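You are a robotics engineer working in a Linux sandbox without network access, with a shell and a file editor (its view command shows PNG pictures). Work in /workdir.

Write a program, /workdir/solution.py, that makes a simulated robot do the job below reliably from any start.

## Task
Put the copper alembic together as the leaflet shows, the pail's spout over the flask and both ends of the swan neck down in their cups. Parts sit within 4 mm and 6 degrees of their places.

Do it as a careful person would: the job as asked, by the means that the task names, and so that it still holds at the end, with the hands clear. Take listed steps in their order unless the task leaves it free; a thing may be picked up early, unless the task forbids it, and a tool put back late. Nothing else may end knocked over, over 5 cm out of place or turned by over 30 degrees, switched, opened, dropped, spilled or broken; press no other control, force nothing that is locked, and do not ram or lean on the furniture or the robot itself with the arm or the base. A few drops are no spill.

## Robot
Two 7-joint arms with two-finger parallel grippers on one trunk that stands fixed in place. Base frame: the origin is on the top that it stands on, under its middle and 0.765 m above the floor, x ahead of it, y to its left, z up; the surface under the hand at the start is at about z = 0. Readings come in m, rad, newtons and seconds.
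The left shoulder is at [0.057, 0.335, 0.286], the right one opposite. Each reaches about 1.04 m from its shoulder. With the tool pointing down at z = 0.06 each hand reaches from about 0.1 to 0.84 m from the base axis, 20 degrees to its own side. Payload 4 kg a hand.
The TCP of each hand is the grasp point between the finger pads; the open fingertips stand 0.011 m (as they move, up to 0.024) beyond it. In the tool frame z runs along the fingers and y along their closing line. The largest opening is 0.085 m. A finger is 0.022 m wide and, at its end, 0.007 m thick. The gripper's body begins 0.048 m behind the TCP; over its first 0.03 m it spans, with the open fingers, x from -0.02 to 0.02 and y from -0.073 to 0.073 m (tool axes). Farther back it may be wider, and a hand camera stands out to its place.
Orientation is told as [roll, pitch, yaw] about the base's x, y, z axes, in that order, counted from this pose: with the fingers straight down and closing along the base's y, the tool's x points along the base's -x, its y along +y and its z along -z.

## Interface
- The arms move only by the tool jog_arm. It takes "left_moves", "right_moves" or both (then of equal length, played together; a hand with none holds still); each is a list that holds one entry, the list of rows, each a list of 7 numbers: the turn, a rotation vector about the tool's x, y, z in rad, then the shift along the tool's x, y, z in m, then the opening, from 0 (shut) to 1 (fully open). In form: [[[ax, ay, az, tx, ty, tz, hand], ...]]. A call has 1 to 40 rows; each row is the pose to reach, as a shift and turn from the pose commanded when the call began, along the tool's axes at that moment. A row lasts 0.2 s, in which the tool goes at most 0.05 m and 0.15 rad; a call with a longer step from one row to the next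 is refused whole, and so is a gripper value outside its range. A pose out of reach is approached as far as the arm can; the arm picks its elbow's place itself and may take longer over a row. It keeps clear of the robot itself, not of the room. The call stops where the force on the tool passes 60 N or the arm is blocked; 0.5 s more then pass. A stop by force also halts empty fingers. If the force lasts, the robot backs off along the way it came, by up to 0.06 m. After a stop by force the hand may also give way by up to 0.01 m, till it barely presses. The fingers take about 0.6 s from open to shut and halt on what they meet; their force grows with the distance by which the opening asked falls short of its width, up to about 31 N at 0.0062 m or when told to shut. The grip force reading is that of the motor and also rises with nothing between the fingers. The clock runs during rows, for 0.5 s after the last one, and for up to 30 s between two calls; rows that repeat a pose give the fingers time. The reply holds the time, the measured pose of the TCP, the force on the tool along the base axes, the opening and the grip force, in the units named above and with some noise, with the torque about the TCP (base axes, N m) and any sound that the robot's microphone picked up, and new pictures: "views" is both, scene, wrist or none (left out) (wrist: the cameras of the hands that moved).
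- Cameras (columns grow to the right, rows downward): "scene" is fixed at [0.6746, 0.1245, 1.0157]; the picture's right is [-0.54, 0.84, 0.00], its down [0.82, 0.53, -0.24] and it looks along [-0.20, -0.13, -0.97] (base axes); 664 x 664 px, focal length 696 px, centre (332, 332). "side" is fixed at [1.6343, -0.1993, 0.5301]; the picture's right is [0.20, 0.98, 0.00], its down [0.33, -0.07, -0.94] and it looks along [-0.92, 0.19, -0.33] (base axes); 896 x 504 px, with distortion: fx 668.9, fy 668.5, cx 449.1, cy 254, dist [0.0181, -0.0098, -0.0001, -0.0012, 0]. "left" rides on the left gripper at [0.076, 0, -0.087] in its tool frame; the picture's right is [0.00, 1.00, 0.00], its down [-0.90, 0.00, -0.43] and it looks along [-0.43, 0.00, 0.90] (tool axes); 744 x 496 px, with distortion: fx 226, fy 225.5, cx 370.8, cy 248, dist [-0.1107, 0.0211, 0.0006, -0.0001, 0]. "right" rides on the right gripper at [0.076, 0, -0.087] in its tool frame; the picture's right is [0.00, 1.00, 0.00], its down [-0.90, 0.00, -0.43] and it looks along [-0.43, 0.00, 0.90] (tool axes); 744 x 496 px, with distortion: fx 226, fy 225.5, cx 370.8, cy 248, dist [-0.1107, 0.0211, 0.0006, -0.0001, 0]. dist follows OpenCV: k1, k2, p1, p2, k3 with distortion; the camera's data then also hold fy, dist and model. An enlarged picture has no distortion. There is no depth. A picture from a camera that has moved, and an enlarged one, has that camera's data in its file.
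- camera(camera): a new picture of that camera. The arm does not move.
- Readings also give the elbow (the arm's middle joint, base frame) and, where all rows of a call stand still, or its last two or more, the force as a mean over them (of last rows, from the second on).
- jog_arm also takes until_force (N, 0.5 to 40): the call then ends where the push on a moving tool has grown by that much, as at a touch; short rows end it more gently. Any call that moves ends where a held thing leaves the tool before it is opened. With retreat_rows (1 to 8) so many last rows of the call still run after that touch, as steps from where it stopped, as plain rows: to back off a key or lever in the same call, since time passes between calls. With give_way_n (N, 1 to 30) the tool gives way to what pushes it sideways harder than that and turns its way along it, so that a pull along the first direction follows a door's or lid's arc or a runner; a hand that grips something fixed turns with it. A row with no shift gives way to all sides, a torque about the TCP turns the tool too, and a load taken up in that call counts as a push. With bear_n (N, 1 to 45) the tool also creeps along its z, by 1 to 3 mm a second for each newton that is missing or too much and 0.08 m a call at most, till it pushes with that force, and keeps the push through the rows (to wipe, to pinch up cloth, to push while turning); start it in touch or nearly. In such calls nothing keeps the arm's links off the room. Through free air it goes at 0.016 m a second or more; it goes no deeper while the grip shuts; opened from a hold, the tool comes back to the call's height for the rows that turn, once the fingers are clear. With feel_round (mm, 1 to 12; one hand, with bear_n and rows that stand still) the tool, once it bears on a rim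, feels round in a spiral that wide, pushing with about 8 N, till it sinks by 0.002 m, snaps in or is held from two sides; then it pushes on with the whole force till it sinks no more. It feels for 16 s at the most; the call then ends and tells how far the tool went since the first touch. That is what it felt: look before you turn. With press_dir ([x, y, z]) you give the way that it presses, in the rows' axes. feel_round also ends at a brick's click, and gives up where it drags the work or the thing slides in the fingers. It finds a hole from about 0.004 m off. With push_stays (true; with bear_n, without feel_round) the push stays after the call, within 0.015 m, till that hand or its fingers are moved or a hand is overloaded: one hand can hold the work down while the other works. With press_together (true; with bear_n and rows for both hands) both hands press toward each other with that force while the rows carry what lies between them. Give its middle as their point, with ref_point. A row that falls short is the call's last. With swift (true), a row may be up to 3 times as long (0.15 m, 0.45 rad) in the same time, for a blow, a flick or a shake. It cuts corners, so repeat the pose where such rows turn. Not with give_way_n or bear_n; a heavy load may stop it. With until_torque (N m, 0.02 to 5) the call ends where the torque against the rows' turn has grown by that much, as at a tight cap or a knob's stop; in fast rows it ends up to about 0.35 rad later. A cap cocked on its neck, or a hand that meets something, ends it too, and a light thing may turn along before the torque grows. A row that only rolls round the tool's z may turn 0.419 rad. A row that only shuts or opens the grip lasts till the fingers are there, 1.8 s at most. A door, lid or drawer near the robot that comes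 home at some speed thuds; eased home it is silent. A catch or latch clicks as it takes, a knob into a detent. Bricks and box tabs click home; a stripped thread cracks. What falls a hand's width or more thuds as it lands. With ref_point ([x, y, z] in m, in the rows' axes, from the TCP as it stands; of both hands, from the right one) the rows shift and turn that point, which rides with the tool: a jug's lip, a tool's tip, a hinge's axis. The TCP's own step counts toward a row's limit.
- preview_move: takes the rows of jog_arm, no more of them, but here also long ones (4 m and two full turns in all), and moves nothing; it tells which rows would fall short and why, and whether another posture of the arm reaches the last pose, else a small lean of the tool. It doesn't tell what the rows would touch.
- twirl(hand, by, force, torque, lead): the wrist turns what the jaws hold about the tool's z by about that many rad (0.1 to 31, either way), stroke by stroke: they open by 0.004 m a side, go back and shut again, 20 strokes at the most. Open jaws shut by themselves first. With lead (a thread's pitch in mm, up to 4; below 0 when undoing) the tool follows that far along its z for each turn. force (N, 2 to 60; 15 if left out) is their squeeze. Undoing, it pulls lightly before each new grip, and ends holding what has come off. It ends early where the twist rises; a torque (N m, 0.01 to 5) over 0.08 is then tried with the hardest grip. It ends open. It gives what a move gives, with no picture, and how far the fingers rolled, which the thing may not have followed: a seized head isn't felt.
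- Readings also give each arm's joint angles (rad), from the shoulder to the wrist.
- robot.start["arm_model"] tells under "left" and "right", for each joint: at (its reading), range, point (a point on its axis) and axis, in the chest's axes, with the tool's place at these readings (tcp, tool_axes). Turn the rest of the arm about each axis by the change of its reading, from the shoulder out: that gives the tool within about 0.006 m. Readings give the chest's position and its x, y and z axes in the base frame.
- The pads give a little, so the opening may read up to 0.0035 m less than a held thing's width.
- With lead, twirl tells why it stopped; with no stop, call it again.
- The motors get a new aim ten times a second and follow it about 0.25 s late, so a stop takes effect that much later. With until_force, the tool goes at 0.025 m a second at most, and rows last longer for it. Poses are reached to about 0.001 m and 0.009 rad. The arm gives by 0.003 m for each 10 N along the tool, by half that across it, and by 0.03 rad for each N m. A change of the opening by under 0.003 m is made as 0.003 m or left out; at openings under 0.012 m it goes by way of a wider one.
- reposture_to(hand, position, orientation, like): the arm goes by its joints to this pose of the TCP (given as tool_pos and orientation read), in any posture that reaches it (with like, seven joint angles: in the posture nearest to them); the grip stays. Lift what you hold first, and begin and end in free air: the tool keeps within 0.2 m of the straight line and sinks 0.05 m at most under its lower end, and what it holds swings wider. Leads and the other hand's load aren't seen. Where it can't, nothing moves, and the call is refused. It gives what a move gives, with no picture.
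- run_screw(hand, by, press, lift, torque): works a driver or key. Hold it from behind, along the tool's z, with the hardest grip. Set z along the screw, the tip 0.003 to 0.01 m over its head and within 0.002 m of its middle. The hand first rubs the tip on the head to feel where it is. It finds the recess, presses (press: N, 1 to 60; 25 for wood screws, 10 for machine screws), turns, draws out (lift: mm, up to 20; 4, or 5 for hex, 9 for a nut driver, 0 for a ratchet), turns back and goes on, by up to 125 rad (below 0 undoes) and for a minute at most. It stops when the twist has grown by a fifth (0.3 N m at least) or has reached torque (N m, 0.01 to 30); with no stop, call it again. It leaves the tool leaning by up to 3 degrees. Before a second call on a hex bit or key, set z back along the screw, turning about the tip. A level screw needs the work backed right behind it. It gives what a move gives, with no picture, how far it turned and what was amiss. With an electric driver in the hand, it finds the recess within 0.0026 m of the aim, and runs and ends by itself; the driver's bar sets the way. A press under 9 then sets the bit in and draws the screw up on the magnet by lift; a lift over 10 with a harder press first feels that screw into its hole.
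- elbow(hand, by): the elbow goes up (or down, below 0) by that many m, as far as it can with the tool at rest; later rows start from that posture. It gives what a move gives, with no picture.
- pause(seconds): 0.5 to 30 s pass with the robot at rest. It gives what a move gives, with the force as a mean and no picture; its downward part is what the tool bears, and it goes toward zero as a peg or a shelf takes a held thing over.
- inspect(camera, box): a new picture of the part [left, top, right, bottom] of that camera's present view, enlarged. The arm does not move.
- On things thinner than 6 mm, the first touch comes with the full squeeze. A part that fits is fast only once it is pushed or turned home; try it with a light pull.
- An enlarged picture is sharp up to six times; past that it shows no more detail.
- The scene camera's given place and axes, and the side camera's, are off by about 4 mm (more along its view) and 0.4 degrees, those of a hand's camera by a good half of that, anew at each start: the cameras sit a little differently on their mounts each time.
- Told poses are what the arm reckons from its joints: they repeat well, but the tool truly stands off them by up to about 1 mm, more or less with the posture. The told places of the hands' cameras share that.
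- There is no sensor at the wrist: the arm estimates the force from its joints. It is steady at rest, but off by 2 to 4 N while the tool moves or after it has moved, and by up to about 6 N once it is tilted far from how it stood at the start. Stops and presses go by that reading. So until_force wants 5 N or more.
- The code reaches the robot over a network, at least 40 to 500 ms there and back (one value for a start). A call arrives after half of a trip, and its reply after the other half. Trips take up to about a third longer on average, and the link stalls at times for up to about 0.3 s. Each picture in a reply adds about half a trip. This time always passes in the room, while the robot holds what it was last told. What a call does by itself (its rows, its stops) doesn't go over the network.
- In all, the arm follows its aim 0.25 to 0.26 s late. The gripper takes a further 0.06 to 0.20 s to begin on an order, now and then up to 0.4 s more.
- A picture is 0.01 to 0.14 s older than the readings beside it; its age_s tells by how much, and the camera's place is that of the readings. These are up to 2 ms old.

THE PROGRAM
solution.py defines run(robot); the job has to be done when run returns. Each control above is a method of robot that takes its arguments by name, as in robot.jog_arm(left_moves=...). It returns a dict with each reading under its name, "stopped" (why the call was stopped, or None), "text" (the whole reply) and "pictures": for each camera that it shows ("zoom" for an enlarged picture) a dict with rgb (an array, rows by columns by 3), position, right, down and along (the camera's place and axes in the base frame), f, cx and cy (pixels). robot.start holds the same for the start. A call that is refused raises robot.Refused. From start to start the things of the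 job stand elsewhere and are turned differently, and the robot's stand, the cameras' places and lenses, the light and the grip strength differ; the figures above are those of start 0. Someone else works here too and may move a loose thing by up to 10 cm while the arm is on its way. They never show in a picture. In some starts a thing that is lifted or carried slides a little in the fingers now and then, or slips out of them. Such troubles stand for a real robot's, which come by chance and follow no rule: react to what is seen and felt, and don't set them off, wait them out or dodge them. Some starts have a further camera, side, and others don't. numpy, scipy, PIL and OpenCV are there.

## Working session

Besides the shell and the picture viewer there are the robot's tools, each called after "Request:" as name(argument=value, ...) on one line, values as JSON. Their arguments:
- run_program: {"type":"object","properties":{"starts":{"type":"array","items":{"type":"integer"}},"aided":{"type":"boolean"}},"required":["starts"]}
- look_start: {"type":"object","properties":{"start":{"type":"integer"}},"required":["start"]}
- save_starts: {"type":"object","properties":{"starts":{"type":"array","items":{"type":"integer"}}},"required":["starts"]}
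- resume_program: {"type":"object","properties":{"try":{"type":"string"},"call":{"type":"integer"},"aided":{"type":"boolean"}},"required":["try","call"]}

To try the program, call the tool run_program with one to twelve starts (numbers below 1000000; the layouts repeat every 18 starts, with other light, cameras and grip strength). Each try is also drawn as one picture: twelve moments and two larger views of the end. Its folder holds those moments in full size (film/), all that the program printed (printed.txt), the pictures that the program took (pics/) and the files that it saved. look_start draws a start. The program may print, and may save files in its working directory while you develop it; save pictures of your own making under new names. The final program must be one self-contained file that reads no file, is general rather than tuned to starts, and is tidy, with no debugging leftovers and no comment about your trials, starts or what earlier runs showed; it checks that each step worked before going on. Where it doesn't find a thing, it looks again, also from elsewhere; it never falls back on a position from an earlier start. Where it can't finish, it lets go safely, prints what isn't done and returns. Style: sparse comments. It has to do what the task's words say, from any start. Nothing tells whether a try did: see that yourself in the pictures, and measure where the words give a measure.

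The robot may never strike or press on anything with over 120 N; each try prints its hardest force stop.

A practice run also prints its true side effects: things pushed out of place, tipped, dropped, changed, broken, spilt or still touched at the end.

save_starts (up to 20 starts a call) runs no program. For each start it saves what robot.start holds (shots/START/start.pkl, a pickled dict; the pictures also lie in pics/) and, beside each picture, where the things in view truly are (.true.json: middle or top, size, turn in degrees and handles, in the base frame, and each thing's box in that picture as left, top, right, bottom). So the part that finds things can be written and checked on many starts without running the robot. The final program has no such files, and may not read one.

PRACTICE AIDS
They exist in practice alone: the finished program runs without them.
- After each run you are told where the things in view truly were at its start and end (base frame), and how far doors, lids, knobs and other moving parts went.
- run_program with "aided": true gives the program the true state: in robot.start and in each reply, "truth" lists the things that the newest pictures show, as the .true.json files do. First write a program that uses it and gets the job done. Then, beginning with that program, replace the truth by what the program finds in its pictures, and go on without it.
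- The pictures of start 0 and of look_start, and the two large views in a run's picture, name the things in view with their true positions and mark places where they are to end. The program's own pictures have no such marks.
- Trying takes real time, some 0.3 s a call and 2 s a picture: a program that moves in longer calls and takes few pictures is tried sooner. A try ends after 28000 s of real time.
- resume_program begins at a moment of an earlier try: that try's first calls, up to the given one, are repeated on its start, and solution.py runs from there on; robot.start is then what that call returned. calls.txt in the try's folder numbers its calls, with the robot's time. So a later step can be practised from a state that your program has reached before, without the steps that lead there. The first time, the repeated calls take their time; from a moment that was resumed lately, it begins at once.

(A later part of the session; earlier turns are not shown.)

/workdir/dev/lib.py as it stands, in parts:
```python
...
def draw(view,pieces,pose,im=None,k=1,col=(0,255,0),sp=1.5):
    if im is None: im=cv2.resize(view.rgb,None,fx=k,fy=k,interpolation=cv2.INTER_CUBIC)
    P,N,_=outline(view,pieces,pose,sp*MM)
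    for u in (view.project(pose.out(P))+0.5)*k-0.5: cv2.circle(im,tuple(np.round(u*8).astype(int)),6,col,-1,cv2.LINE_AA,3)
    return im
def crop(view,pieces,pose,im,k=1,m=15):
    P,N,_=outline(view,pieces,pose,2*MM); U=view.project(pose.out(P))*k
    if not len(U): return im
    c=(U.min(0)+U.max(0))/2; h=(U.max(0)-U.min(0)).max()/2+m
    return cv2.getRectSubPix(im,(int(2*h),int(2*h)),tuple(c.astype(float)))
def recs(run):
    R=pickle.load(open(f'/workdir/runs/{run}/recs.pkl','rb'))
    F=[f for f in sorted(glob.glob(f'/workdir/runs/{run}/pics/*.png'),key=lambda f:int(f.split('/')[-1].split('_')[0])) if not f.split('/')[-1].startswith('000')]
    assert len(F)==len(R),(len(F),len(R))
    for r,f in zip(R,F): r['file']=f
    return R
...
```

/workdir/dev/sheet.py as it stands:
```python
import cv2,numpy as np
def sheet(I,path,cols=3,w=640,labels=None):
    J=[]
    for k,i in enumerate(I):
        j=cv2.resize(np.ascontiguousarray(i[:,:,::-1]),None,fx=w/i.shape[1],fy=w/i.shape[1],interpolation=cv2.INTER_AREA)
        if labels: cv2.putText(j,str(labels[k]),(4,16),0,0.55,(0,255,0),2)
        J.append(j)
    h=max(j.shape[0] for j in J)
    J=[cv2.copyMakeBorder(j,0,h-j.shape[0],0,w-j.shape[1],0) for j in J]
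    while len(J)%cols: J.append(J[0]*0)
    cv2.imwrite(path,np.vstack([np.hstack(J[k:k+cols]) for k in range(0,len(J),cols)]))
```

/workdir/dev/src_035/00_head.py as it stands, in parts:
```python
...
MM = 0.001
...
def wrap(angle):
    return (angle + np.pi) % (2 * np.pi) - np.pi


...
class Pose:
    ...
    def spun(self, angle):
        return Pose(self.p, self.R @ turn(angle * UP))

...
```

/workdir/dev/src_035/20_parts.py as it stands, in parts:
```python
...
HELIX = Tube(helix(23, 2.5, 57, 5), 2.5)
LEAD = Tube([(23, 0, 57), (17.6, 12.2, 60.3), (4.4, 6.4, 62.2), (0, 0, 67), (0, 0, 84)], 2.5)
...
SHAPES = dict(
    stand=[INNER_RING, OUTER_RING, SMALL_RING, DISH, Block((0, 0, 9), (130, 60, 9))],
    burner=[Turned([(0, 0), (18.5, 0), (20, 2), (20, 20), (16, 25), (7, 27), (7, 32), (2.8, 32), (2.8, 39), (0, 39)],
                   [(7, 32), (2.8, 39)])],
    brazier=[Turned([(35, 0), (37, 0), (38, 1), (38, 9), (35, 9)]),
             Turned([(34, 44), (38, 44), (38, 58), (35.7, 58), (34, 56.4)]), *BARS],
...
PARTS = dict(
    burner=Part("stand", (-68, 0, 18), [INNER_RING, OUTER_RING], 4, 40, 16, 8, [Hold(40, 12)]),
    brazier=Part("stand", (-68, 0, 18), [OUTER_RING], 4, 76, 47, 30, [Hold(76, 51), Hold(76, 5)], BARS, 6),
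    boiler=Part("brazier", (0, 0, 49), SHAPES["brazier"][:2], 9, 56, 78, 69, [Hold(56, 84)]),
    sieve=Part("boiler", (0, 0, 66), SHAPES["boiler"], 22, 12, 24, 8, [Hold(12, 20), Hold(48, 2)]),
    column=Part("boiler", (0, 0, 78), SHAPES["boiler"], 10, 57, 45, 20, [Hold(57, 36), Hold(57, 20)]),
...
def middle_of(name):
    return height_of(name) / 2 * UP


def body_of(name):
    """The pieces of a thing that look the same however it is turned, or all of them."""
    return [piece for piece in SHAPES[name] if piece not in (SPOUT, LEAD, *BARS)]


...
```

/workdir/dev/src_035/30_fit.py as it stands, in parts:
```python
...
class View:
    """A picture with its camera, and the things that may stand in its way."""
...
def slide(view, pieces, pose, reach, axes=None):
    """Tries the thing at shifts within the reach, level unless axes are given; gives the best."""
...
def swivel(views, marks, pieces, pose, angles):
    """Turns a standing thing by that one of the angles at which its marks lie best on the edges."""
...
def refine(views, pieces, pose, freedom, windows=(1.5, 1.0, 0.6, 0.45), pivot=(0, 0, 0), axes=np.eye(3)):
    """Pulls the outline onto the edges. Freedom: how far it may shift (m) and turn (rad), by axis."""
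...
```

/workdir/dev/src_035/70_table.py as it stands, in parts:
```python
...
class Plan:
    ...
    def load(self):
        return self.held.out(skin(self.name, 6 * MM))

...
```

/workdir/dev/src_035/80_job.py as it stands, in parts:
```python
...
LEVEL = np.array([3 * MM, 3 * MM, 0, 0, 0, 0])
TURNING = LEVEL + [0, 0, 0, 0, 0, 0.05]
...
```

```bash
cd /workdir && cat src/20_parts.py src/30_fit.py; sed -n 175,215p src/70_table.py; sed -n 295,335p src/70_table.py
```

```text
def cup(top):
    return [(10, top - 0.5), (9.6, top), (7.5, top), (5.3, top - 2.2), (5.3, top - 12), (0, top - 12)]


def ring(inner, outer, low, high, at=0.0):
    profile = [(inner, low), (outer, low), (outer, high), (inner + 1.1, high), (inner, high - 1.1)]
    return Turned(profile, profile[2:], at)


def ferrule(at, tip):
    profile = [(0, 0), (2.8, 0), (4.5, 3), (4.5, 10), (7.5, 10), (7.5, 19), (0, 19)]
    return Turned([(r, z + tip) for r, z in profile], [(7.5, 19 + tip)], at)


def post(at, top):
    return Turned([(0, -4), (10.3, -4), (10.3, top), (0, top)], [(10.3, top)], at)


def helix(radius, low, high, turns):
    angle = np.linspace(0, 2 * np.pi * turns, 200)
    return list(zip(radius * np.cos(angle), radius * np.sin(angle), np.linspace(low, high, 200)))


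INNER_RING, OUTER_RING = ring(20.7, 23.9, 18, 21.6, -68), ring(38.7, 43, 18, 22, -68)
SMALL_RING = ring(18.6, 21.9, 18, 21.8, 102)
DISH = Turned([(0, 88), (34, 88), (34, 98), (30.6, 98), (29.5, 97), (29.5, 92), (0, 92)], [(34, 98), (30.6, 98)], 44)
SPOUT = Tube([(29, 0, 14), (52, 0, 12.4), (55.5, 0, 11.2), (58, 0, 8), (58, 0, 4)], 2.6)
BARS = [Block((*(36 * bearing(a)[:2]), 26.5), (2, 4, 17.5), a * UP) for a in np.radians(range(0, 360, 60))]
HELIX = Tube(helix(23, 2.5, 57, 5), 2.5)
LEAD = Tube([(23, 0, 57), (17.6, 12.2, 60.3), (4.4, 6.4, 62.2), (0, 0, 67), (0, 0, 84)], 2.5)
TRAY = [Block((side * 117, 0, 6.3), (2.4, 149.4, 6.3)) for side in (1, -1)] + [
    Block((0, side * 147, 6.3), (119.4, 2.4, 6.3)) for side in (1, -1)] + [Block((0, 0, 4), (116, 146, 4))]

SHAPES = dict(
    stand=[INNER_RING, OUTER_RING, SMALL_RING, DISH, Block((0, 0, 9), (130, 60, 9))],
    burner=[Turned([(0, 0), (18.5, 0), (20, 2), (20, 20), (16, 25), (7, 27), (7, 32), (2.8, 32), (2.8, 39), (0, 39)],
                   [(7, 32), (2.8, 39)])],
    brazier=[Turned([(35, 0), (37, 0), (38, 1), (38, 9), (35, 9)]),
             Turned([(34, 44), (38, 44), (38, 58), (35.7, 58), (34, 56.4)]), *BARS],
    boiler=[Turned([(0, 0), (30.5, 0), (33.5, 3), (33.5, 8), (39, 8), (45, 20), (47.5, 33), (46.3, 46), (39, 60),
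                    (28, 68), (28, 88), (26.8, 88), (25.5, 86), (25.5, 66), (20, 66), (20, 10), (0, 10)],
                   [(28, 88), (26.8, 88), (20, 66)])],
    sieve=[Turned([(0, 0), (23.5, 0), (24.1, 0.6), (24.1, 3), (6, 3), (6, 27.8), (4.8, 29), (0, 29)], [(4.8, 29)])],
    column=[Turned([(0, 20), (21.5, 20), (21.5, 0), (23, 0), (25, 2), (25, 10), (29, 10), (29, 14), (28, 15), (28, 56),
                    (29, 60), (26.8, 60), (25.4, 57.5), (25.4, 44), (0, 44)], [(21.5, 0), (29, 60), (26.8, 60)])],
    helmet=[Turned([(0, 0), (23, 0), (25, 2), (25, 10), (28, 10), (28, 12.5), (26.5, 14), (29.5, 20), (30, 28),
                    (27, 38), (18.5, 46), (10.5, 51), (9, 55), (10, 55)] + cup(68), cup(68)[2:4])],
    flask=[Turned([(0, 0), (16, 0), (18, 2), (18, 28), (15, 37), (8, 44), (8, 54), (9.5, 56), (7, 56), (7, 50),
                   (0, 50)], [(9.5, 56), (7, 56)])],
    pail=[Turned([(0, 0), (27.5, 0), (29, 1.5), (29, 72), (30, 75), (27.4, 75), (26.4, 72), (26.4, 3), (0, 3)],
                 [(30, 75), (27.4, 75)]), SPOUT],
    coil=[Turned([(0, 84), (8, 84), (10, 87)] + cup(105), cup(105)[2:4]), HELIX, LEAD],
    neck=[ferrule(-56, 64), ferrule(56, 0),
          Tube([(x, 0, z) for x, z in [(-56, 83), (-56, 97), (-54.6, 101.8), (-52, 107.5), (-45, 113.3), (-33, 118.5),
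                                       (-27, 119.5), (-21, 118.6), (38, 93.6), (42.5, 90.9), (46.5, 85.7), (54.9, 67),
                                       (56, 62), (56, 19)]], 5.15)],
    rack=[post(-56, 74), post(56, 10)],
    tray=TRAY,
    second_tray=TRAY,
    leaflet=[Block((0, -19, 132.5), (211, 0.6, 152), (-0.511, 0, 0))])

# The logarithms of red to green, of blue to green and of green.
COPPER, BRASS, FELT = (0.52, -0.37, 4.7), (0.31, -0.62, 4.95), (0.08, -0.05, 5.25)
TINTS = dict(stand=(0.33, -0.21, 4.6), tray=FELT, second_tray=FELT, leaflet=(0.1, -0.06, 5.25), boiler=COPPER,
             pail=COPPER, column=(0.53, -0.12, 4.45), helmet=COPPER, brazier=(0.13, -0.04, 4.45), sieve=BRASS,
             burner=BRASS, flask=(0.08, 0.11, 5.0), coil=COPPER, neck=COPPER)


@dataclass
class Hold:
    """A round place by which a part can be taken when it has fallen over, in mm and degrees."""
    width: float
    height: float
    aside: float = 0.0
    slant: float = 0.0


@dataclass
class Part:
    """How a part is held and where it belongs. Lengths are in mm, heights over its foot."""
    base: str             # what it rests on
    seat: tuple           # its place in the frame of that
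    socket: list          # the pieces of the base that receive it
    depth: float          # how far it sinks in
    width: float          # across the grip
    grip: float           # height of the middle of the grip
    floor: float          # the fingers stay above this
    holds: list
    mark: list = None     # the pieces that show how it is turned
    ways: int = 24        # in how many ways round it can be seated


NECK_HOLDS = [Hold(10, 32, 56), Hold(10, 50, 56), Hold(10, 76.4, 50.7, -24), Hold(10, 98.7, 26, -67),
              Hold(10, 106.1, 8.5, -67), Hold(10, 113.5, -9, -67), Hold(10, 93, -56)]
PARTS = dict(
    burner=Part("stand", (-68, 0, 18), [INNER_RING, OUTER_RING], 4, 40, 16, 8, [Hold(40, 12)]),
    brazier=Part("stand", (-68, 0, 18), [OUTER_RING], 4, 76, 47, 30, [Hold(76, 51), Hold(76, 5)], BARS, 6),
    boiler=Part("brazier", (0, 0, 49), SHAPES["brazier"][:2], 9, 56, 78, 69, [Hold(56, 84)]),
    sieve=Part("boiler", (0, 0, 66), SHAPES["boiler"], 22, 12, 24, 8, [Hold(12, 20), Hold(48, 2)]),
    column=Part("boiler", (0, 0, 78), SHAPES["boiler"], 10, 57, 45, 20, [Hold(57, 36), Hold(57, 20)]),
    helmet=Part("column", (0, 0, 50), SHAPES["column"], 10, 20, 61, 52, [Hold(20, 67), Hold(60, 27), Hold(50, 2)]),
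    flask=Part("stand", (102, 0, 18), [SMALL_RING], 4, 36, 21, 9, [Hold(36, 20), Hold(36, 8)]),
    pail=Part("stand", (44, 0, 92), [DISH], 6, 59, 61, 30, [Hold(59, 46), Hold(58, 20)], [SPOUT], 1),
    coil=Part("pail", (0, 0, 3), SHAPES["pail"][:1], 72, 20, 96, 80, [Hold(20, 98), Hold(51, 38)], [LEAD], 1),
    neck=Part("coil", (-56, 0, 95), SHAPES["coil"][:1], 10, 10, 106, 90, NECK_HOLDS, SHAPES["neck"], 1))
FALLEN = 0.6


@cache
def skin(name, spacing):
    return np.vstack([piece.skin(spacing) for piece in SHAPES[name]])


def height_of(name):
    return skin(name, 8 * MM)[:, 2].max()


def middle_of(name):
    return height_of(name) / 2 * UP


def body_of(name):
    """The pieces of a thing that look the same however it is turned, or all of them."""
    return [piece for piece in SHAPES[name] if piece not in (SPOUT, LEAD, *BARS)]


def stances(name, R, angles):
    """Poses in which a thing rests on a level top over the origin: with that attitude, turned by each angle."""
    lowest = min((piece.skin(2 * MM) @ R[2]).min() for piece in body_of(name))
    first = Pose([*-(R @ middle_of(name))[:2], -lowest], R)
    return [Pose().spun(angle) @ first for angle in angles]


def size_of(name):
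    """How far a thing reaches from its middle."""
    return np.linalg.norm(skin(name, 8 * MM) - middle_of(name), axis=1).max()


# ---------------------------------------------------------------- measuring in pictures

def grain(colours, blur=1.0):
    """The edges in a picture, as the cosine and sine of twice the angle of their normals; weak ones count less."""
    dx, dy = (cv2.Scharr(colours, -1, *order, scale=blur / 32) for order in ((1, 0), (0, 1)))
    xx, yy, xy = (np.einsum("ijk,ijk->ij", a, b) for a, b in ((dx, dx), (dy, dy), (dx, dy)))
    return np.dstack([xx - yy, 2 * xy]) / (xx + yy + 120)[..., None]


class View:
    """A picture with its camera, and the things that may stand in its way."""

    def __init__(self, picture, camera=None, screens=()):
        axes = np.stack([picture["right"], picture["down"], picture["along"]], 1)
        self.camera = camera or Pose(picture["position"], Rotation.from_matrix(axes).as_matrix())
        self.focal = np.array([picture["f"], picture.get("fy", picture["f"])])
        self.centre = np.array([picture["cx"], picture["cy"]]) - 0.5
        self.dist = picture.get("dist", np.zeros(5))
        self.rgb = picture["rgb"]
        self.size = np.array(self.rgb.shape[1::-1])
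        self.screens = list(screens)
        self.blurred, self.grains = {}, {}

    def project(self, points):
        local = self.camera.into(points)
        flat = local[..., :2] / np.maximum(local[..., 2:], 1e-3)
        square = np.minimum(np.sum(flat ** 2, -1, keepdims=True), 9)
        return flat * (1 + self.dist[0] * square + self.dist[1] * square ** 2) * self.focal + self.centre

    def shows(self, pixels, margin=2):
        return np.all((pixels > margin) & (pixels < self.size - 1 - margin), -1)

    def scale(self, point):
        """Pixels to the metre around a point."""
        return self.focal[0] / max(self.camera.into(point)[2], 0.02)

    def axes(self, point):
        """Two directions across the line of sight to a point, and that line, as columns."""
        return np.linalg.svd([point - self.camera.p])[2][::-1].T

    def softened(self, blur):
        blur = max(0.7, round(blur * 2) / 2)
        if blur not in self.blurred:
            self.blurred[blur] = cv2.GaussianBlur(np.sqrt(self.rgb.astype(np.float32) + 20) * 22, (0, 0), blur)
        return self.blurred[blur]

    def grain(self, blur):
        """Its edges, blurred by that many metres at a hand's length."""
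        if blur not in self.grains:
            pixels = blur * self.focal[0] / 0.24
            self.grains[blur] = cv2.GaussianBlur(grain(self.softened(pixels / 2), pixels), (0, 0), 0.7 * pixels)
        return self.grains[blur]

    def sample(self, pixels, blur=0.7):
        return cv2.remap(self.softened(blur), np.float32(pixels), None, cv2.INTER_LINEAR,
                         borderMode=cv2.BORDER_REPLICATE)


def outline(view, pieces, pose, spacing, whole=None):
    """The visible edge points of a thing, in its own frame, and their normals in the picture."""
    eye = pose.into(view.camera.p)
    points, tangents = (np.vstack(x) for x in zip(*(piece.edges(eye, spacing) for piece in pieces)))
    total = len(points)
    keep = view.shows(view.project(pose.out(points)), 4)
    keep[keep] = ~hidden(pose.out(points[keep]), view.camera.p, [(whole or pieces, pose)])
    total -= np.sum(view.shows(view.project(pose.out(points)), 4) & ~keep)
    keep[keep] = ~hidden(pose.out(points[keep]), view.camera.p, view.screens)
    points, tangents = points[keep], tangents[keep]
    along = view.project(pose.out(points + tangents * 0.1 * MM)) - view.project(pose.out(points))
    return points, unit(along[:, ::-1] * [1, -1]), len(points) / max(total, 1)


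def slopes(view, pixels, normals, reach, blur):
    """How sharply the colour changes along each normal, at whole pixels within the reach."""
    steps = np.arange(-reach - 1, reach + 2)
    colours = view.sample(pixels[:, None] + steps[:, None] * normals[:, None], blur)
    return np.linalg.norm(colours[:, 2:] - colours[:, :-2], axis=2) / 2


def agreement(view, pixels, normals, blur):
    """From 1 where an edge runs along the outline to -1 where one crosses it."""
    across, along = (np.linalg.norm(view.sample(pixels + way, blur) - view.sample(pixels - way, blur), axis=2)
                     for way in (normals, normals[:, ::-1] * [1, -1]))
    return (across - along) / (across + along + 16 / blur)


@dataclass
class Fit:
    pose: Pose
    match: float = 0.0   # share of the visible outline that lies on an edge
    seen: float = 0.0    # share of the outline that is in view
    agreement: float = 0.0

    @property
    def evidence(self):
        return self.match + self.agreement


def slide(view, pieces, pose, reach, axes=None):
    """Tries the thing at shifts within the reach, level unless axes are given; gives the best."""
    points, normals, _ = outline(view, pieces, pose, 2 * MM)
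    if len(points) < 12:
        return pose
    points = pose.out(points)
    axes = np.eye(3)[:2] if axes is None else np.array(axes)
    scale = view.scale(points.mean(0))
    step = max(reach / 14, 0.7 / scale, 0.3 * MM)
    line = np.arange(-np.ceil(reach / step), np.ceil(reach / step) + 1) * step
    shifts = np.stack(np.meshgrid(*[line] * len(axes)), -1).reshape(-1, len(axes))
    shifts = shifts[np.linalg.norm(shifts, axis=1) <= reach + step / 2] @ axes
    score = agreement(view, view.project(points + shifts[:, None]), normals, max(0.7, 0.5 * step * scale))
    return pose.moved(shifts[np.argmax(score.mean(1))])


def swivel(views, marks, pieces, pose, angles):
    """Turns a standing thing by that one of the angles at which its marks lie best on the edges."""
    def merit(pose):
        total = 0.0
        for view in views:
            points, normals, _ = outline(view, marks, pose, 2 * MM, pieces)
            if len(points):
                blur = max(0.7, 0.8 * MM * view.scale(pose.p))
                total += np.sum(agreement(view, view.project(pose.out(points))[None], normals, blur) - 0.1)
        return total

    return max((pose.spun(angle) for angle in angles), key=merit)


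def refine(views, pieces, pose, freedom, windows=(1.5, 1.0, 0.6, 0.45), pivot=(0, 0, 0), axes=np.eye(3)):
    """Pulls the outline onto the edges. Freedom: how far it may shift (m) and turn (rad), by axis."""
    origin, freedom = pose, np.maximum(freedom, 1e-6)
    offset = np.zeros(6)

    def placed(offset):
        R = turn(axes @ offset[3:]) @ origin.R
        return Pose(origin.out(pivot) + axes @ offset[:3] - R @ pivot, R)

    for window in windows:
        rows, misses, weights, hits, seen, runs = [], [], [], [], [], []
        for view in views:
            scale = view.scale(pose.out(pivot))
            points, normals, share = outline(view, pieces, pose, max(MM, 3 / scale))
            seen.append(share)
            if len(points) < 12:
                continue
            pixels = view.project(pose.out(points))
            reach = int(max(2.0, window * MM * scale)) + 1
            slope = slopes(view, pixels, normals, reach, max(0.7, 0.12 * MM * scale))
            steps = np.arange(1 - reach, reach)
            peaks = (slope[:, 1:-1] >= slope[:, :-2]) & (slope[:, 1:-1] > slope[:, 2:])
            merit = peaks * np.sqrt(slope[:, 1:-1]) * np.exp(-(steps / reach) ** 2)
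            best = merit.argmax(1)
            a, b, c = (slope[np.arange(len(best)), best + k] for k in range(3))
            miss = steps[best] + np.clip(0.5 * (a - c) / np.minimum(a - 2 * b + c, -1e-6), -0.5, 0.5)
            strength = (merit.max(1) > 0) * b ** 2 / (b ** 2 + 16)
            rates = [np.sum((view.project(placed(offset + d).out(points)) - pixels) * normals, 1) / 1e-5
                     for d in np.eye(6) * 1e-5]
            tolerance = max(0.8, 0.3 * MM * scale)
            rows.append(np.stack(rates, 1) / tolerance)
            misses.append(miss / tolerance)
            weights.append(strength)
            hits.append((strength > 0.25) & (np.abs(miss) < tolerance))
            runs.append(agreement(view, pixels[None], normals, max(0.7, 0.2 * MM * scale))[0])
        if not rows:
            return Fit(pose)
        rows, misses, weights = np.vstack(rows), np.concatenate(misses), np.concatenate(weights)
        change = np.zeros(6)
        for softness in (3 * window, 2 * window, 1.5 * window, 1.5 * window):
            weight = 0.2 * weights / (1 + ((misses - rows @ change) / softness) ** 2) ** 2
            change = np.linalg.solve((rows.T * weight) @ rows + np.diag(freedom ** -2),
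                                     (rows.T * weight) @ misses - offset / freedom ** 2)
        offset = offset + change
        pose = placed(offset)
    return Fit(pose, float(np.concatenate(hits).mean()), max(seen), float(np.concatenate(runs).mean()))


                    and likeness(views, name, pose) > 0.01)

        def ranked(pieces, poses, shifts, blur=0.6 * MM):
            fits = [probe(views, pieces, pose, shifts, blur) for pose in poses]
            return [fit.pose for fit in sorted(fits, key=lambda fit: -fit.evidence)]

        def judged(pieces, start):
            pose = refine(views, pieces, start, FREE, (2, 1.5, 1, 0.6), pivot).pose
            singles = [refine([view], pieces, pose, [MM] * 3 + [0] * 3, (1.5, 1, 0.6)) for view in views]
            seen = np.array([single.seen for single in singles])
            evidence = seen @ [single.evidence for single in singles] / max(seen.sum(), 2)
            return Fit(pose, evidence * possible(pose, 5 * MM))

        def swung(pose, share):
            return ranked(body, (pose @ Pose(pivot, turn(share * swing)) @ Pose(-pivot) for swing in swings), near)

        def best(starts):
            return max((judged(body, start) for start in starts), key=lambda fit: fit.evidence).pose

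        guesses = ranked(body, (stance.moved(spot * [1, 1, 0]) for stance in attitudes(name)), wide, 1.2 * MM)
        guesses = islice((swung(guess, 1)[0] for guess in guesses if possible(guess, 9 * MM)), 24)
        pose = best(ranked(body, guesses, near)[:10] + [self.things.get(name, Pose(spot * [1, 1, 0]))])
        pose = best(swung(pose, 0.5)[:4] + [pose])
        if name == "coil":   # turning it looks much like shifting it
            pose = ranked(SHAPES[name], map(pose.spun, HEADINGS), near)[0]
        elif part.mark and name != "neck":
            pose = swivel(views, part.mark, SHAPES[name], pose, np.radians(np.arange(0, 360 / part.ways, 4)))
        return judged(SHAPES[name], pose)

    def search(self, names, relief, bar):
        """Places the things one by one, the surest first, as long as their merit passes the bar."""
        leads = {name: self.leads(name, relief) for name in names}
        while leads:
            room = self.room("rack")
            for view in relief.views:
                view.screens[1:] = self.screens()
            free = ([lead for lead in row if room.taken(lead.points) < 0.15][:3] for row in leads.values())
            best = max(sum(free, []), key=lambda lead: lead.merit, default=None)
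            if best is None or best.merit < bar:
                return
            self.things[best.name] = best.pose
            choices = [stances(name, turn([np.pi / 2, 0, 0]) @ turn(spin * UP), HEADINGS[::2]) for spin in HEADINGS]
        goals = ((spot, [way for way in choice if room.lift((spot @ way).out(points), 0.01) < 0.012])
                 for spot in self.free_spots(name) for choice in choices if apart(spot @ choice[0], pose)[0] > 0.02)
        yield from self.plans(arms, name, (goal for goal in goals if goal[1]))

    def advance(self, arms, name):
        """The plan that seats a part, or first stands it up; None if there is no room for that."""
        if name != "neck" and self.things[name].lean > FALLEN:
            return next(self.shifts(arms, name), None)
        ways = [Pose().spun(angle) for angle in np.linspace(0, 2 * np.pi, PARTS[name].ways, False)]
        return next(self.plans(arms, name, [(None, ways)]), None)

    def detour(self, arms, name):
        """A move of a neighbour, or of the part itself, after which the part can advance; else any move of the part."""
        loose = [other for other in PARTS if other in self.things and other not in (*self.placed, name, "neck")]
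        loose.sort(key=lambda other: apart(self.things[name], self.things[other])[0])
        options = [self.shifts(arms, other) for other in loose[:3]]
        if self.things[name].lean > FALLEN:
            options.insert(0, self.turns(arms, name))
        elif name != "neck":
            options.append(self.shifts(arms, name))
        anyhow = None
        for plan in (plan for plans in options for plan in islice(plans, 24)):
            if Table({**self.things, plan.name: plan.result}, self.flowers).advance(arms, name):
                return plan
            anyhow = anyhow or (plan.name == name and plan)
        if anyhow:
            return anyhow
        raise Trouble(f"there is no room to handle the {name}")
```

```bash
cd /workdir/dev && ls ../runs/035_start112/pics/*.png | sed 's/.*\///' | tail -18 | tr '\n' ' '; python - <<'E'
import cv2,glob
from sheet import sheet
fs=[]
for s in (112,108,111):
    F=sorted(glob.glob(f'/workdir/runs/035_start{s}/pics/*.png'))
    fs+=F[-13:-7]
sheet([cv2.imread(f)[:,:,::-1] for f in fs],'/workdir/view/s1.png',6,320,[f.split('start')[1].replace('/pics/',' ')[:-4] for f in fs])
E
```

```text
302_zoom.png 307_zoom.png 310_zoom.png 316_zoom.png 319_zoom.png 322_zoom.png 324_zoom.png 327_zoom.png 334_zoom.png 337_zoom.png 343_zoom.png 345_zoom.png 348_zoom.png 352_zoom.png 353_zoom.png 356_zoom.png 359_zoom.png 363_zoom.png 
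```

View /workdir/view/s1.png

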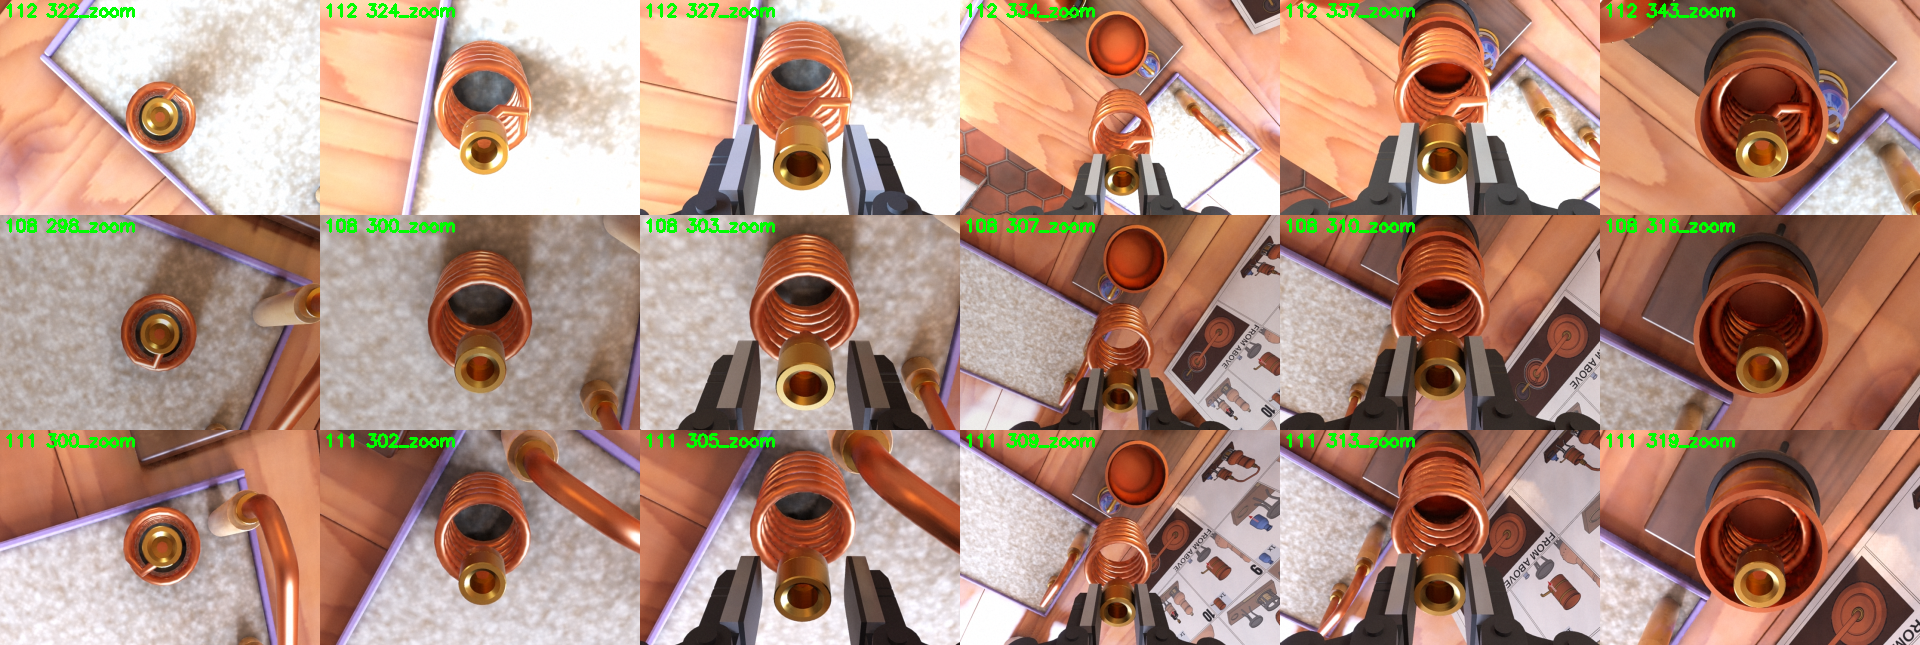

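```bash
cd /workdir/dev && cat ../runs/035_start112/pics/322_zoom.json; echo; cat tail.py | head -80; python - <<'E'
from lib import *
R=recs('033_start86')
for r in R[-14:]: print(r['tag'],r['cam'],r['file'][-12:],list(r['state'].keys()))
E
```

```text
{"position": [0.3757, 0.3309, 0.2755], "right": [0.0071, -1.0, -0.0032], "down": [-0.9664, -0.0077, 0.257], "along": [-0.257, 0.0012, -0.9664], "f": 656.2, "cx": 372.9, "cy": 455.9, "age_s": 0.019}


# ================= development only
import pickle, time as _time, traceback
np.set_printoptions(precision=1,suppress=True,linewidth=250)
NAMES=dict(burner='spirit burner',brazier='iron brazier ring',boiler='copper boiler',sieve='brass sieve',column='lavender column',helmet='onion helmet',flask='blue glass flask',pail='cooling pail',coil='cooling coil',neck='swan neck',stand='alembic stand',leaflet='alembic leaflet')
LOG=open('log.txt','w'); TRUTH={}; RECS=[]; TAG=['']; NOW=[0.0]; CALLS=[0]; LAST={}; JUST=[None]
def log(*a): print(f'[{CALLS[0]} {NOW[0]:.0f}s]',*a,file=LOG,flush=True)
def true_pose(n):
    if NAMES.get(n) not in TRUTH: return None
    t=TRUTH[NAMES[n]]; c=np.array(t['centre']); c[2]=t['foot_top_z'][0]; a=np.radians(t['yaw'])
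    if n=='pail': c-=0.016*bearing(a)
    return Pose(c,turn(UP*a))
class Spy:
    def __init__(s,robot): s.robot=robot; s.start=robot.start; s.Refused=robot.Refused; s.note(robot.start,'start',{})
    def note(s,r,name,kw):
        NOW[0]=r.get('time',NOW[0])
        if 'left_tool_pos' in r: LAST.update({k:v for k,v in r.items() if k not in('pictures','truth','arm_model')})
        for t in r.get('truth') or []:
            if t['name'] not in NAMES.values() and not t['name'].startswith('flower'): continue
            o=TRUTH.get(t['name'])
            if o and (np.abs(np.subtract(o['centre'],t['centre'])).max()>0.0025 or abs(o['tilt']-t['tilt'])>1) and not (JOB[0] and JOB[0].carried and NAMES[JOB[0].carried.name]==t['name']) and not (t['name']==JUST[0] and not JUST.__setitem__(0,None)): log('   MOVED',t['name'],o['centre'],o['yaw'],'->',t['centre'],t['yaw'],t['tilt'])
            TRUTH[t['name']]=t
        if r.get('stopped') or 'reach' in r['text'] or 'sound' in r['text'] or 'thud' in r['text']: log('   !!',name,r.get('stopped'),[l[:160] for l in r['text'].split('\n') if not l.startswith(('time','left_','right_','chest','stopped','left joints','right joints'))],'at',r.get('left_tool_pos') if 'left_moves' in kw else r.get('right_tool_pos'),'rows',len((kw.get('left_moves') or kw.get('right_moves') or [[]])[0]))
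        if name!='start':
            for c,p in (r.get('pictures') or {}).items():
                q=dict(p); q['rgb']=None; q['kind']=c
                RECS.append(dict(cam=kw.get('camera'),tag=TAG[0],call=CALLS[0],pic=q,r=dict(LAST),truth=dict(TRUTH),state=STATE()))
    def __getattr__(s,name):
        def call(**kw):
            CALLS[0]+=1
            t=_time.time()
            try: r=getattr(s.robot,name)(**kw); SPENT[name]=SPENT.get(name,0)+_time.time()-t
            except s.Refused as e: log('   REFUSED',name,str(e)[:200]); raise
            s.note(r,name,kw); return r
        return call
JOB=[None]; SPENT={}
def STATE():
    j=JOB[0]
    return j and dict(things={n:(p.p,p.R) for n,p in j.table.things.items()},lens={a.side:(a.lens.p,a.lens.R) for a in j.arms},flowers=j.table.flowers,held=j.carried and (j.carried.name,j.carried.held.p.copy(),j.carried.held.R.copy()))
def hook(cls,name,after,tag=None):
    f=getattr(cls,name,None)
    if f is None: return
    def g(self,*a,**k):
        if tag: old=TAG[0]; TAG[0]=tag(self,*a)
        t=_time.process_time(); before=after(self,None,a,None) if getattr(after,'pre',0) else None
        try: r=f(self,*a,**k)
        except Trouble as e:
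            if not getattr(e,'told',0): e.told=1; log('TROUBLE in',name,':',e)
            raise
        except Exception as e:
            if not getattr(e,'told',0): e.told=1; log('EXC',traceback.format_exc()[-900:]); print('EXC',repr(e))
            raise
        finally:
            if tag: TAG[0]=old
        after(self,r,a,before if getattr(after,'pre',0) else _time.process_time()-t); return r
    setattr(cls,name,g)
def vs(n,pose):
    t=true_pose(n)
    return '' if t is None else f'vs truth {(pose.p-t.p)*1e3} yaw {np.degrees(wrap(pose.yaw-t.yaw)):.0f}'
def fs(f): return f'e{f.evidence:.2f} s{f.seen:.2f}'
def d_plan(j,p,a,t):
    if JOB[0].table is not j: return
    if p is None: return log('PLAN',a[1],'none cpu %.1f'%t)
    tool=p.tool(j.things[p.name]); put=p.tool((p.spot or j.seat(p.name))@p.stance); tl=lambda x:np.degrees(np.arcsin(x.R[2,0]))
    log('PLAN' if not p.spot else 'SHIFT',p.name,p.arm.side,np.round(tool.p*1e3),'w%.0f head %.0f->%.0f tilt %.0f->%.0f %s cpu %.1f'%(p.width*1e3,np.degrees(tool.yaw),np.degrees(put.yaw),tl(tool),tl(put),'cost' if j.things[p.name].lean<0.1 else 'FALLEN',t),*([np.round(p.spot.p*1e3),'lean %.0f'%np.degrees(p.stance.lean)] if p.spot else []))
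def d_hand(j,f,a,b):
    if b is None: ALL.clear(); return a[0].held
    f=min(ALL,key=lambda f:apart(f.pose,a[0].arm.pose@a[0].held)[0])
    g=a[0].pinch; h=a[0].held; d=(h.out(g)-b.out(g))*1e3; r=np.degrees(turn_of(h.R@b.R.T))
    log('  hand',f and fs(f),'shift',d,'turn',r,'w %.1f'%(a[0].arm.width*1e3),'SLID' if max(np.abs(d).max()/1.5,np.abs(r).max())>1 else '')
d_hand.pre=1
def d_bel(j,f,a,b):
    if b is None: log('  see',TAG[0],':',a[0],fs(a[1]),'shift',(a[1].pose.p-j.table.things[a[0]].p)*1e3,vs(a[0],a[1].pose)); return 1
d_bel.pre=1
FITS=[]; ALL=[]
_refine=refine
def refine(*a,**k):
    f=_refine(*a,**k); FITS[:]=[f,a[0]]; ALL.append(f); return f
def d_seat(j,r,a,t):
examine pail left 279_zoom.png ['things', 'lens', 'flowers', 'held']
examine coil left 281_zoom.png ['things', 'lens', 'flowers', 'held']
take coil left 283_zoom.png ['things', 'lens', 'flowers', 'held']
take coil left 286_zoom.png ['things', 'lens', 'flowers', 'held']
put coil left 293_zoom.png ['things', 'lens', 'flowers', 'held']
put coil left 296_zoom.png ['things', 'lens', 'flowers', 'held']
sits coil left 302_zoom.png ['things', 'lens', 'flowers', 'held']
take neck left 306_zoom.png ['things', 'lens', 'flowers', 'held']
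take neck left 309_zoom.png ['things', 'lens', 'flowers', 'held']
put neck left 312_zoom.png ['things', 'lens', 'flowers', 'held']
put neck right 313_zoom.png ['things', 'lens', 'flowers', 'held']
put neck right 316_zoom.png ['things', 'lens', 'flowers', 'held']
put neck right 319_zoom.png ['things', 'lens', 'flowers', 'held']
sits neck right 323_zoom.png ['things', 'lens', 'flowers', 'held']
```

```bash
cd /workdir && for d in dev/data/03[1-3]_* dev/data/029_*; do echo -n "$(basename $d): "; grep -h "see \(examine\|take\) coil : coil" $d/log.txt | sed 's/.*see \([a-z]\).* coil : coil \(e[0-9.]*\).*yaw \(.*\)/\1 \3/' | tr '\n' '|'; echo; done; cd dev; cat > c1.py <<'E'
from lib import *
def jview(f):
    p=json.load(open(f[:-4]+'.json')); p['rgb']=cv2.imread(f)[:,:,::-1].copy(); return View(p)
out=[];lab=[]
for run,ns,c,yaw in (('035_start112',(322,324,327),(0.378,0.331),-59),('035_start108',(298,300,303),(0.338,0.187),111),('035_start111',(300,302,305),(0.346,0.141),45)):
    vs=[jview(f'/workdir/runs/{run}/pics/{n}_zoom.png') for n in ns]
    pose=Pose((*c,0.008)); name='coil'; view=vs[0]; part=PARTS[name]
    pieces = [piece for piece in body_of(name) if piece is not HELIX]
    fit = refine([view], pieces, slide(view, pieces, pose, 10 * MM), LEVEL)
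    true=fit.pose.spun(np.radians(yaw))
    pose = swivel([view], part.mark, SHAPES[name], fit.pose, np.radians(np.arange(0, 360 / part.ways, 2)))
    e=[pose.yaw]
    pose = refine([view], pieces + part.mark, pose, TURNING).pose; e.append(pose.yaw)
    for p in (pose,true):
        out.append(crop(view,SHAPES[name],p,draw(view,pieces+[LEAD],p,k=4,sp=1),k=4)); lab.append(run[-3:])
    for view in vs[1:]:
        pose=refine([view], SHAPES[name], slide(view, SHAPES[name], pose, 6*MM), TURNING, pivot=middle_of(name)).pose; e.append(pose.yaw)
    p=Pose(pose.p,true.R)
    out.append(crop(view,SHAPES[name],p,draw(view,pieces+[LEAD],p,k=2,sp=1),k=2)); lab.append('true')
    print(run,np.degrees(wrap(np.array(e)-np.radians(yaw))))
sheet(out,'/workdir/view/a.png',3,520,lab)
E
OMP_NUM_THREADS=1 python c1.py
```

```text
031_start70: e -0|t -1|t -1|t -1|t -1|t 13|t 14|
031_start72: e -1|t -1|t -1|t 10|t 10|t -6|t -7|
031_start73: e -2|t -1|t -1|t -5|t -5|
031_start75: e -1|t -1|t -1|t -1|t -2|
031_start80: e -1|t -1|t -2|t -33|t -33|t 6|t 6|
031_start81: 
032_start82: e -2|t -2|t -2|
032_start83: e -2|t -2|t -3|
032_start84: e 1|t -1|t -1|
032_start85: e 2|t 1|t 1|t -0|t -0|
033_start86: e -3|t -2|t -2|
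033_start87: e 0|t -0|t -1|
033_start88: e -3|t -2|t -2|
033_start89: e 0|t -1|t -2|t -14|t -14|
033_start90: e -1|t -1|t -2|
033_start91: e -1|t -2|t -1|
033_start92: e -1|t -2|t -2|t -2|t -2|
033_start93: e -1|t -1|t -1|
033_start94: e -1|t -2|t -2|
033_start95: e -1|t -1|t -1|
029_start70: 
029_start71: 
029_start72: 
029_start73: 
029_start74: e -0|t -1|t -2|t -0|t -0|
029_start75: 
035_start112 [-5.   -4.   -1.89 -1.38]
035_start108 [-3.   -2.58 -2.34 -2.26]
035_start111 [-1.   -1.28 -1.54 -1.85]
```

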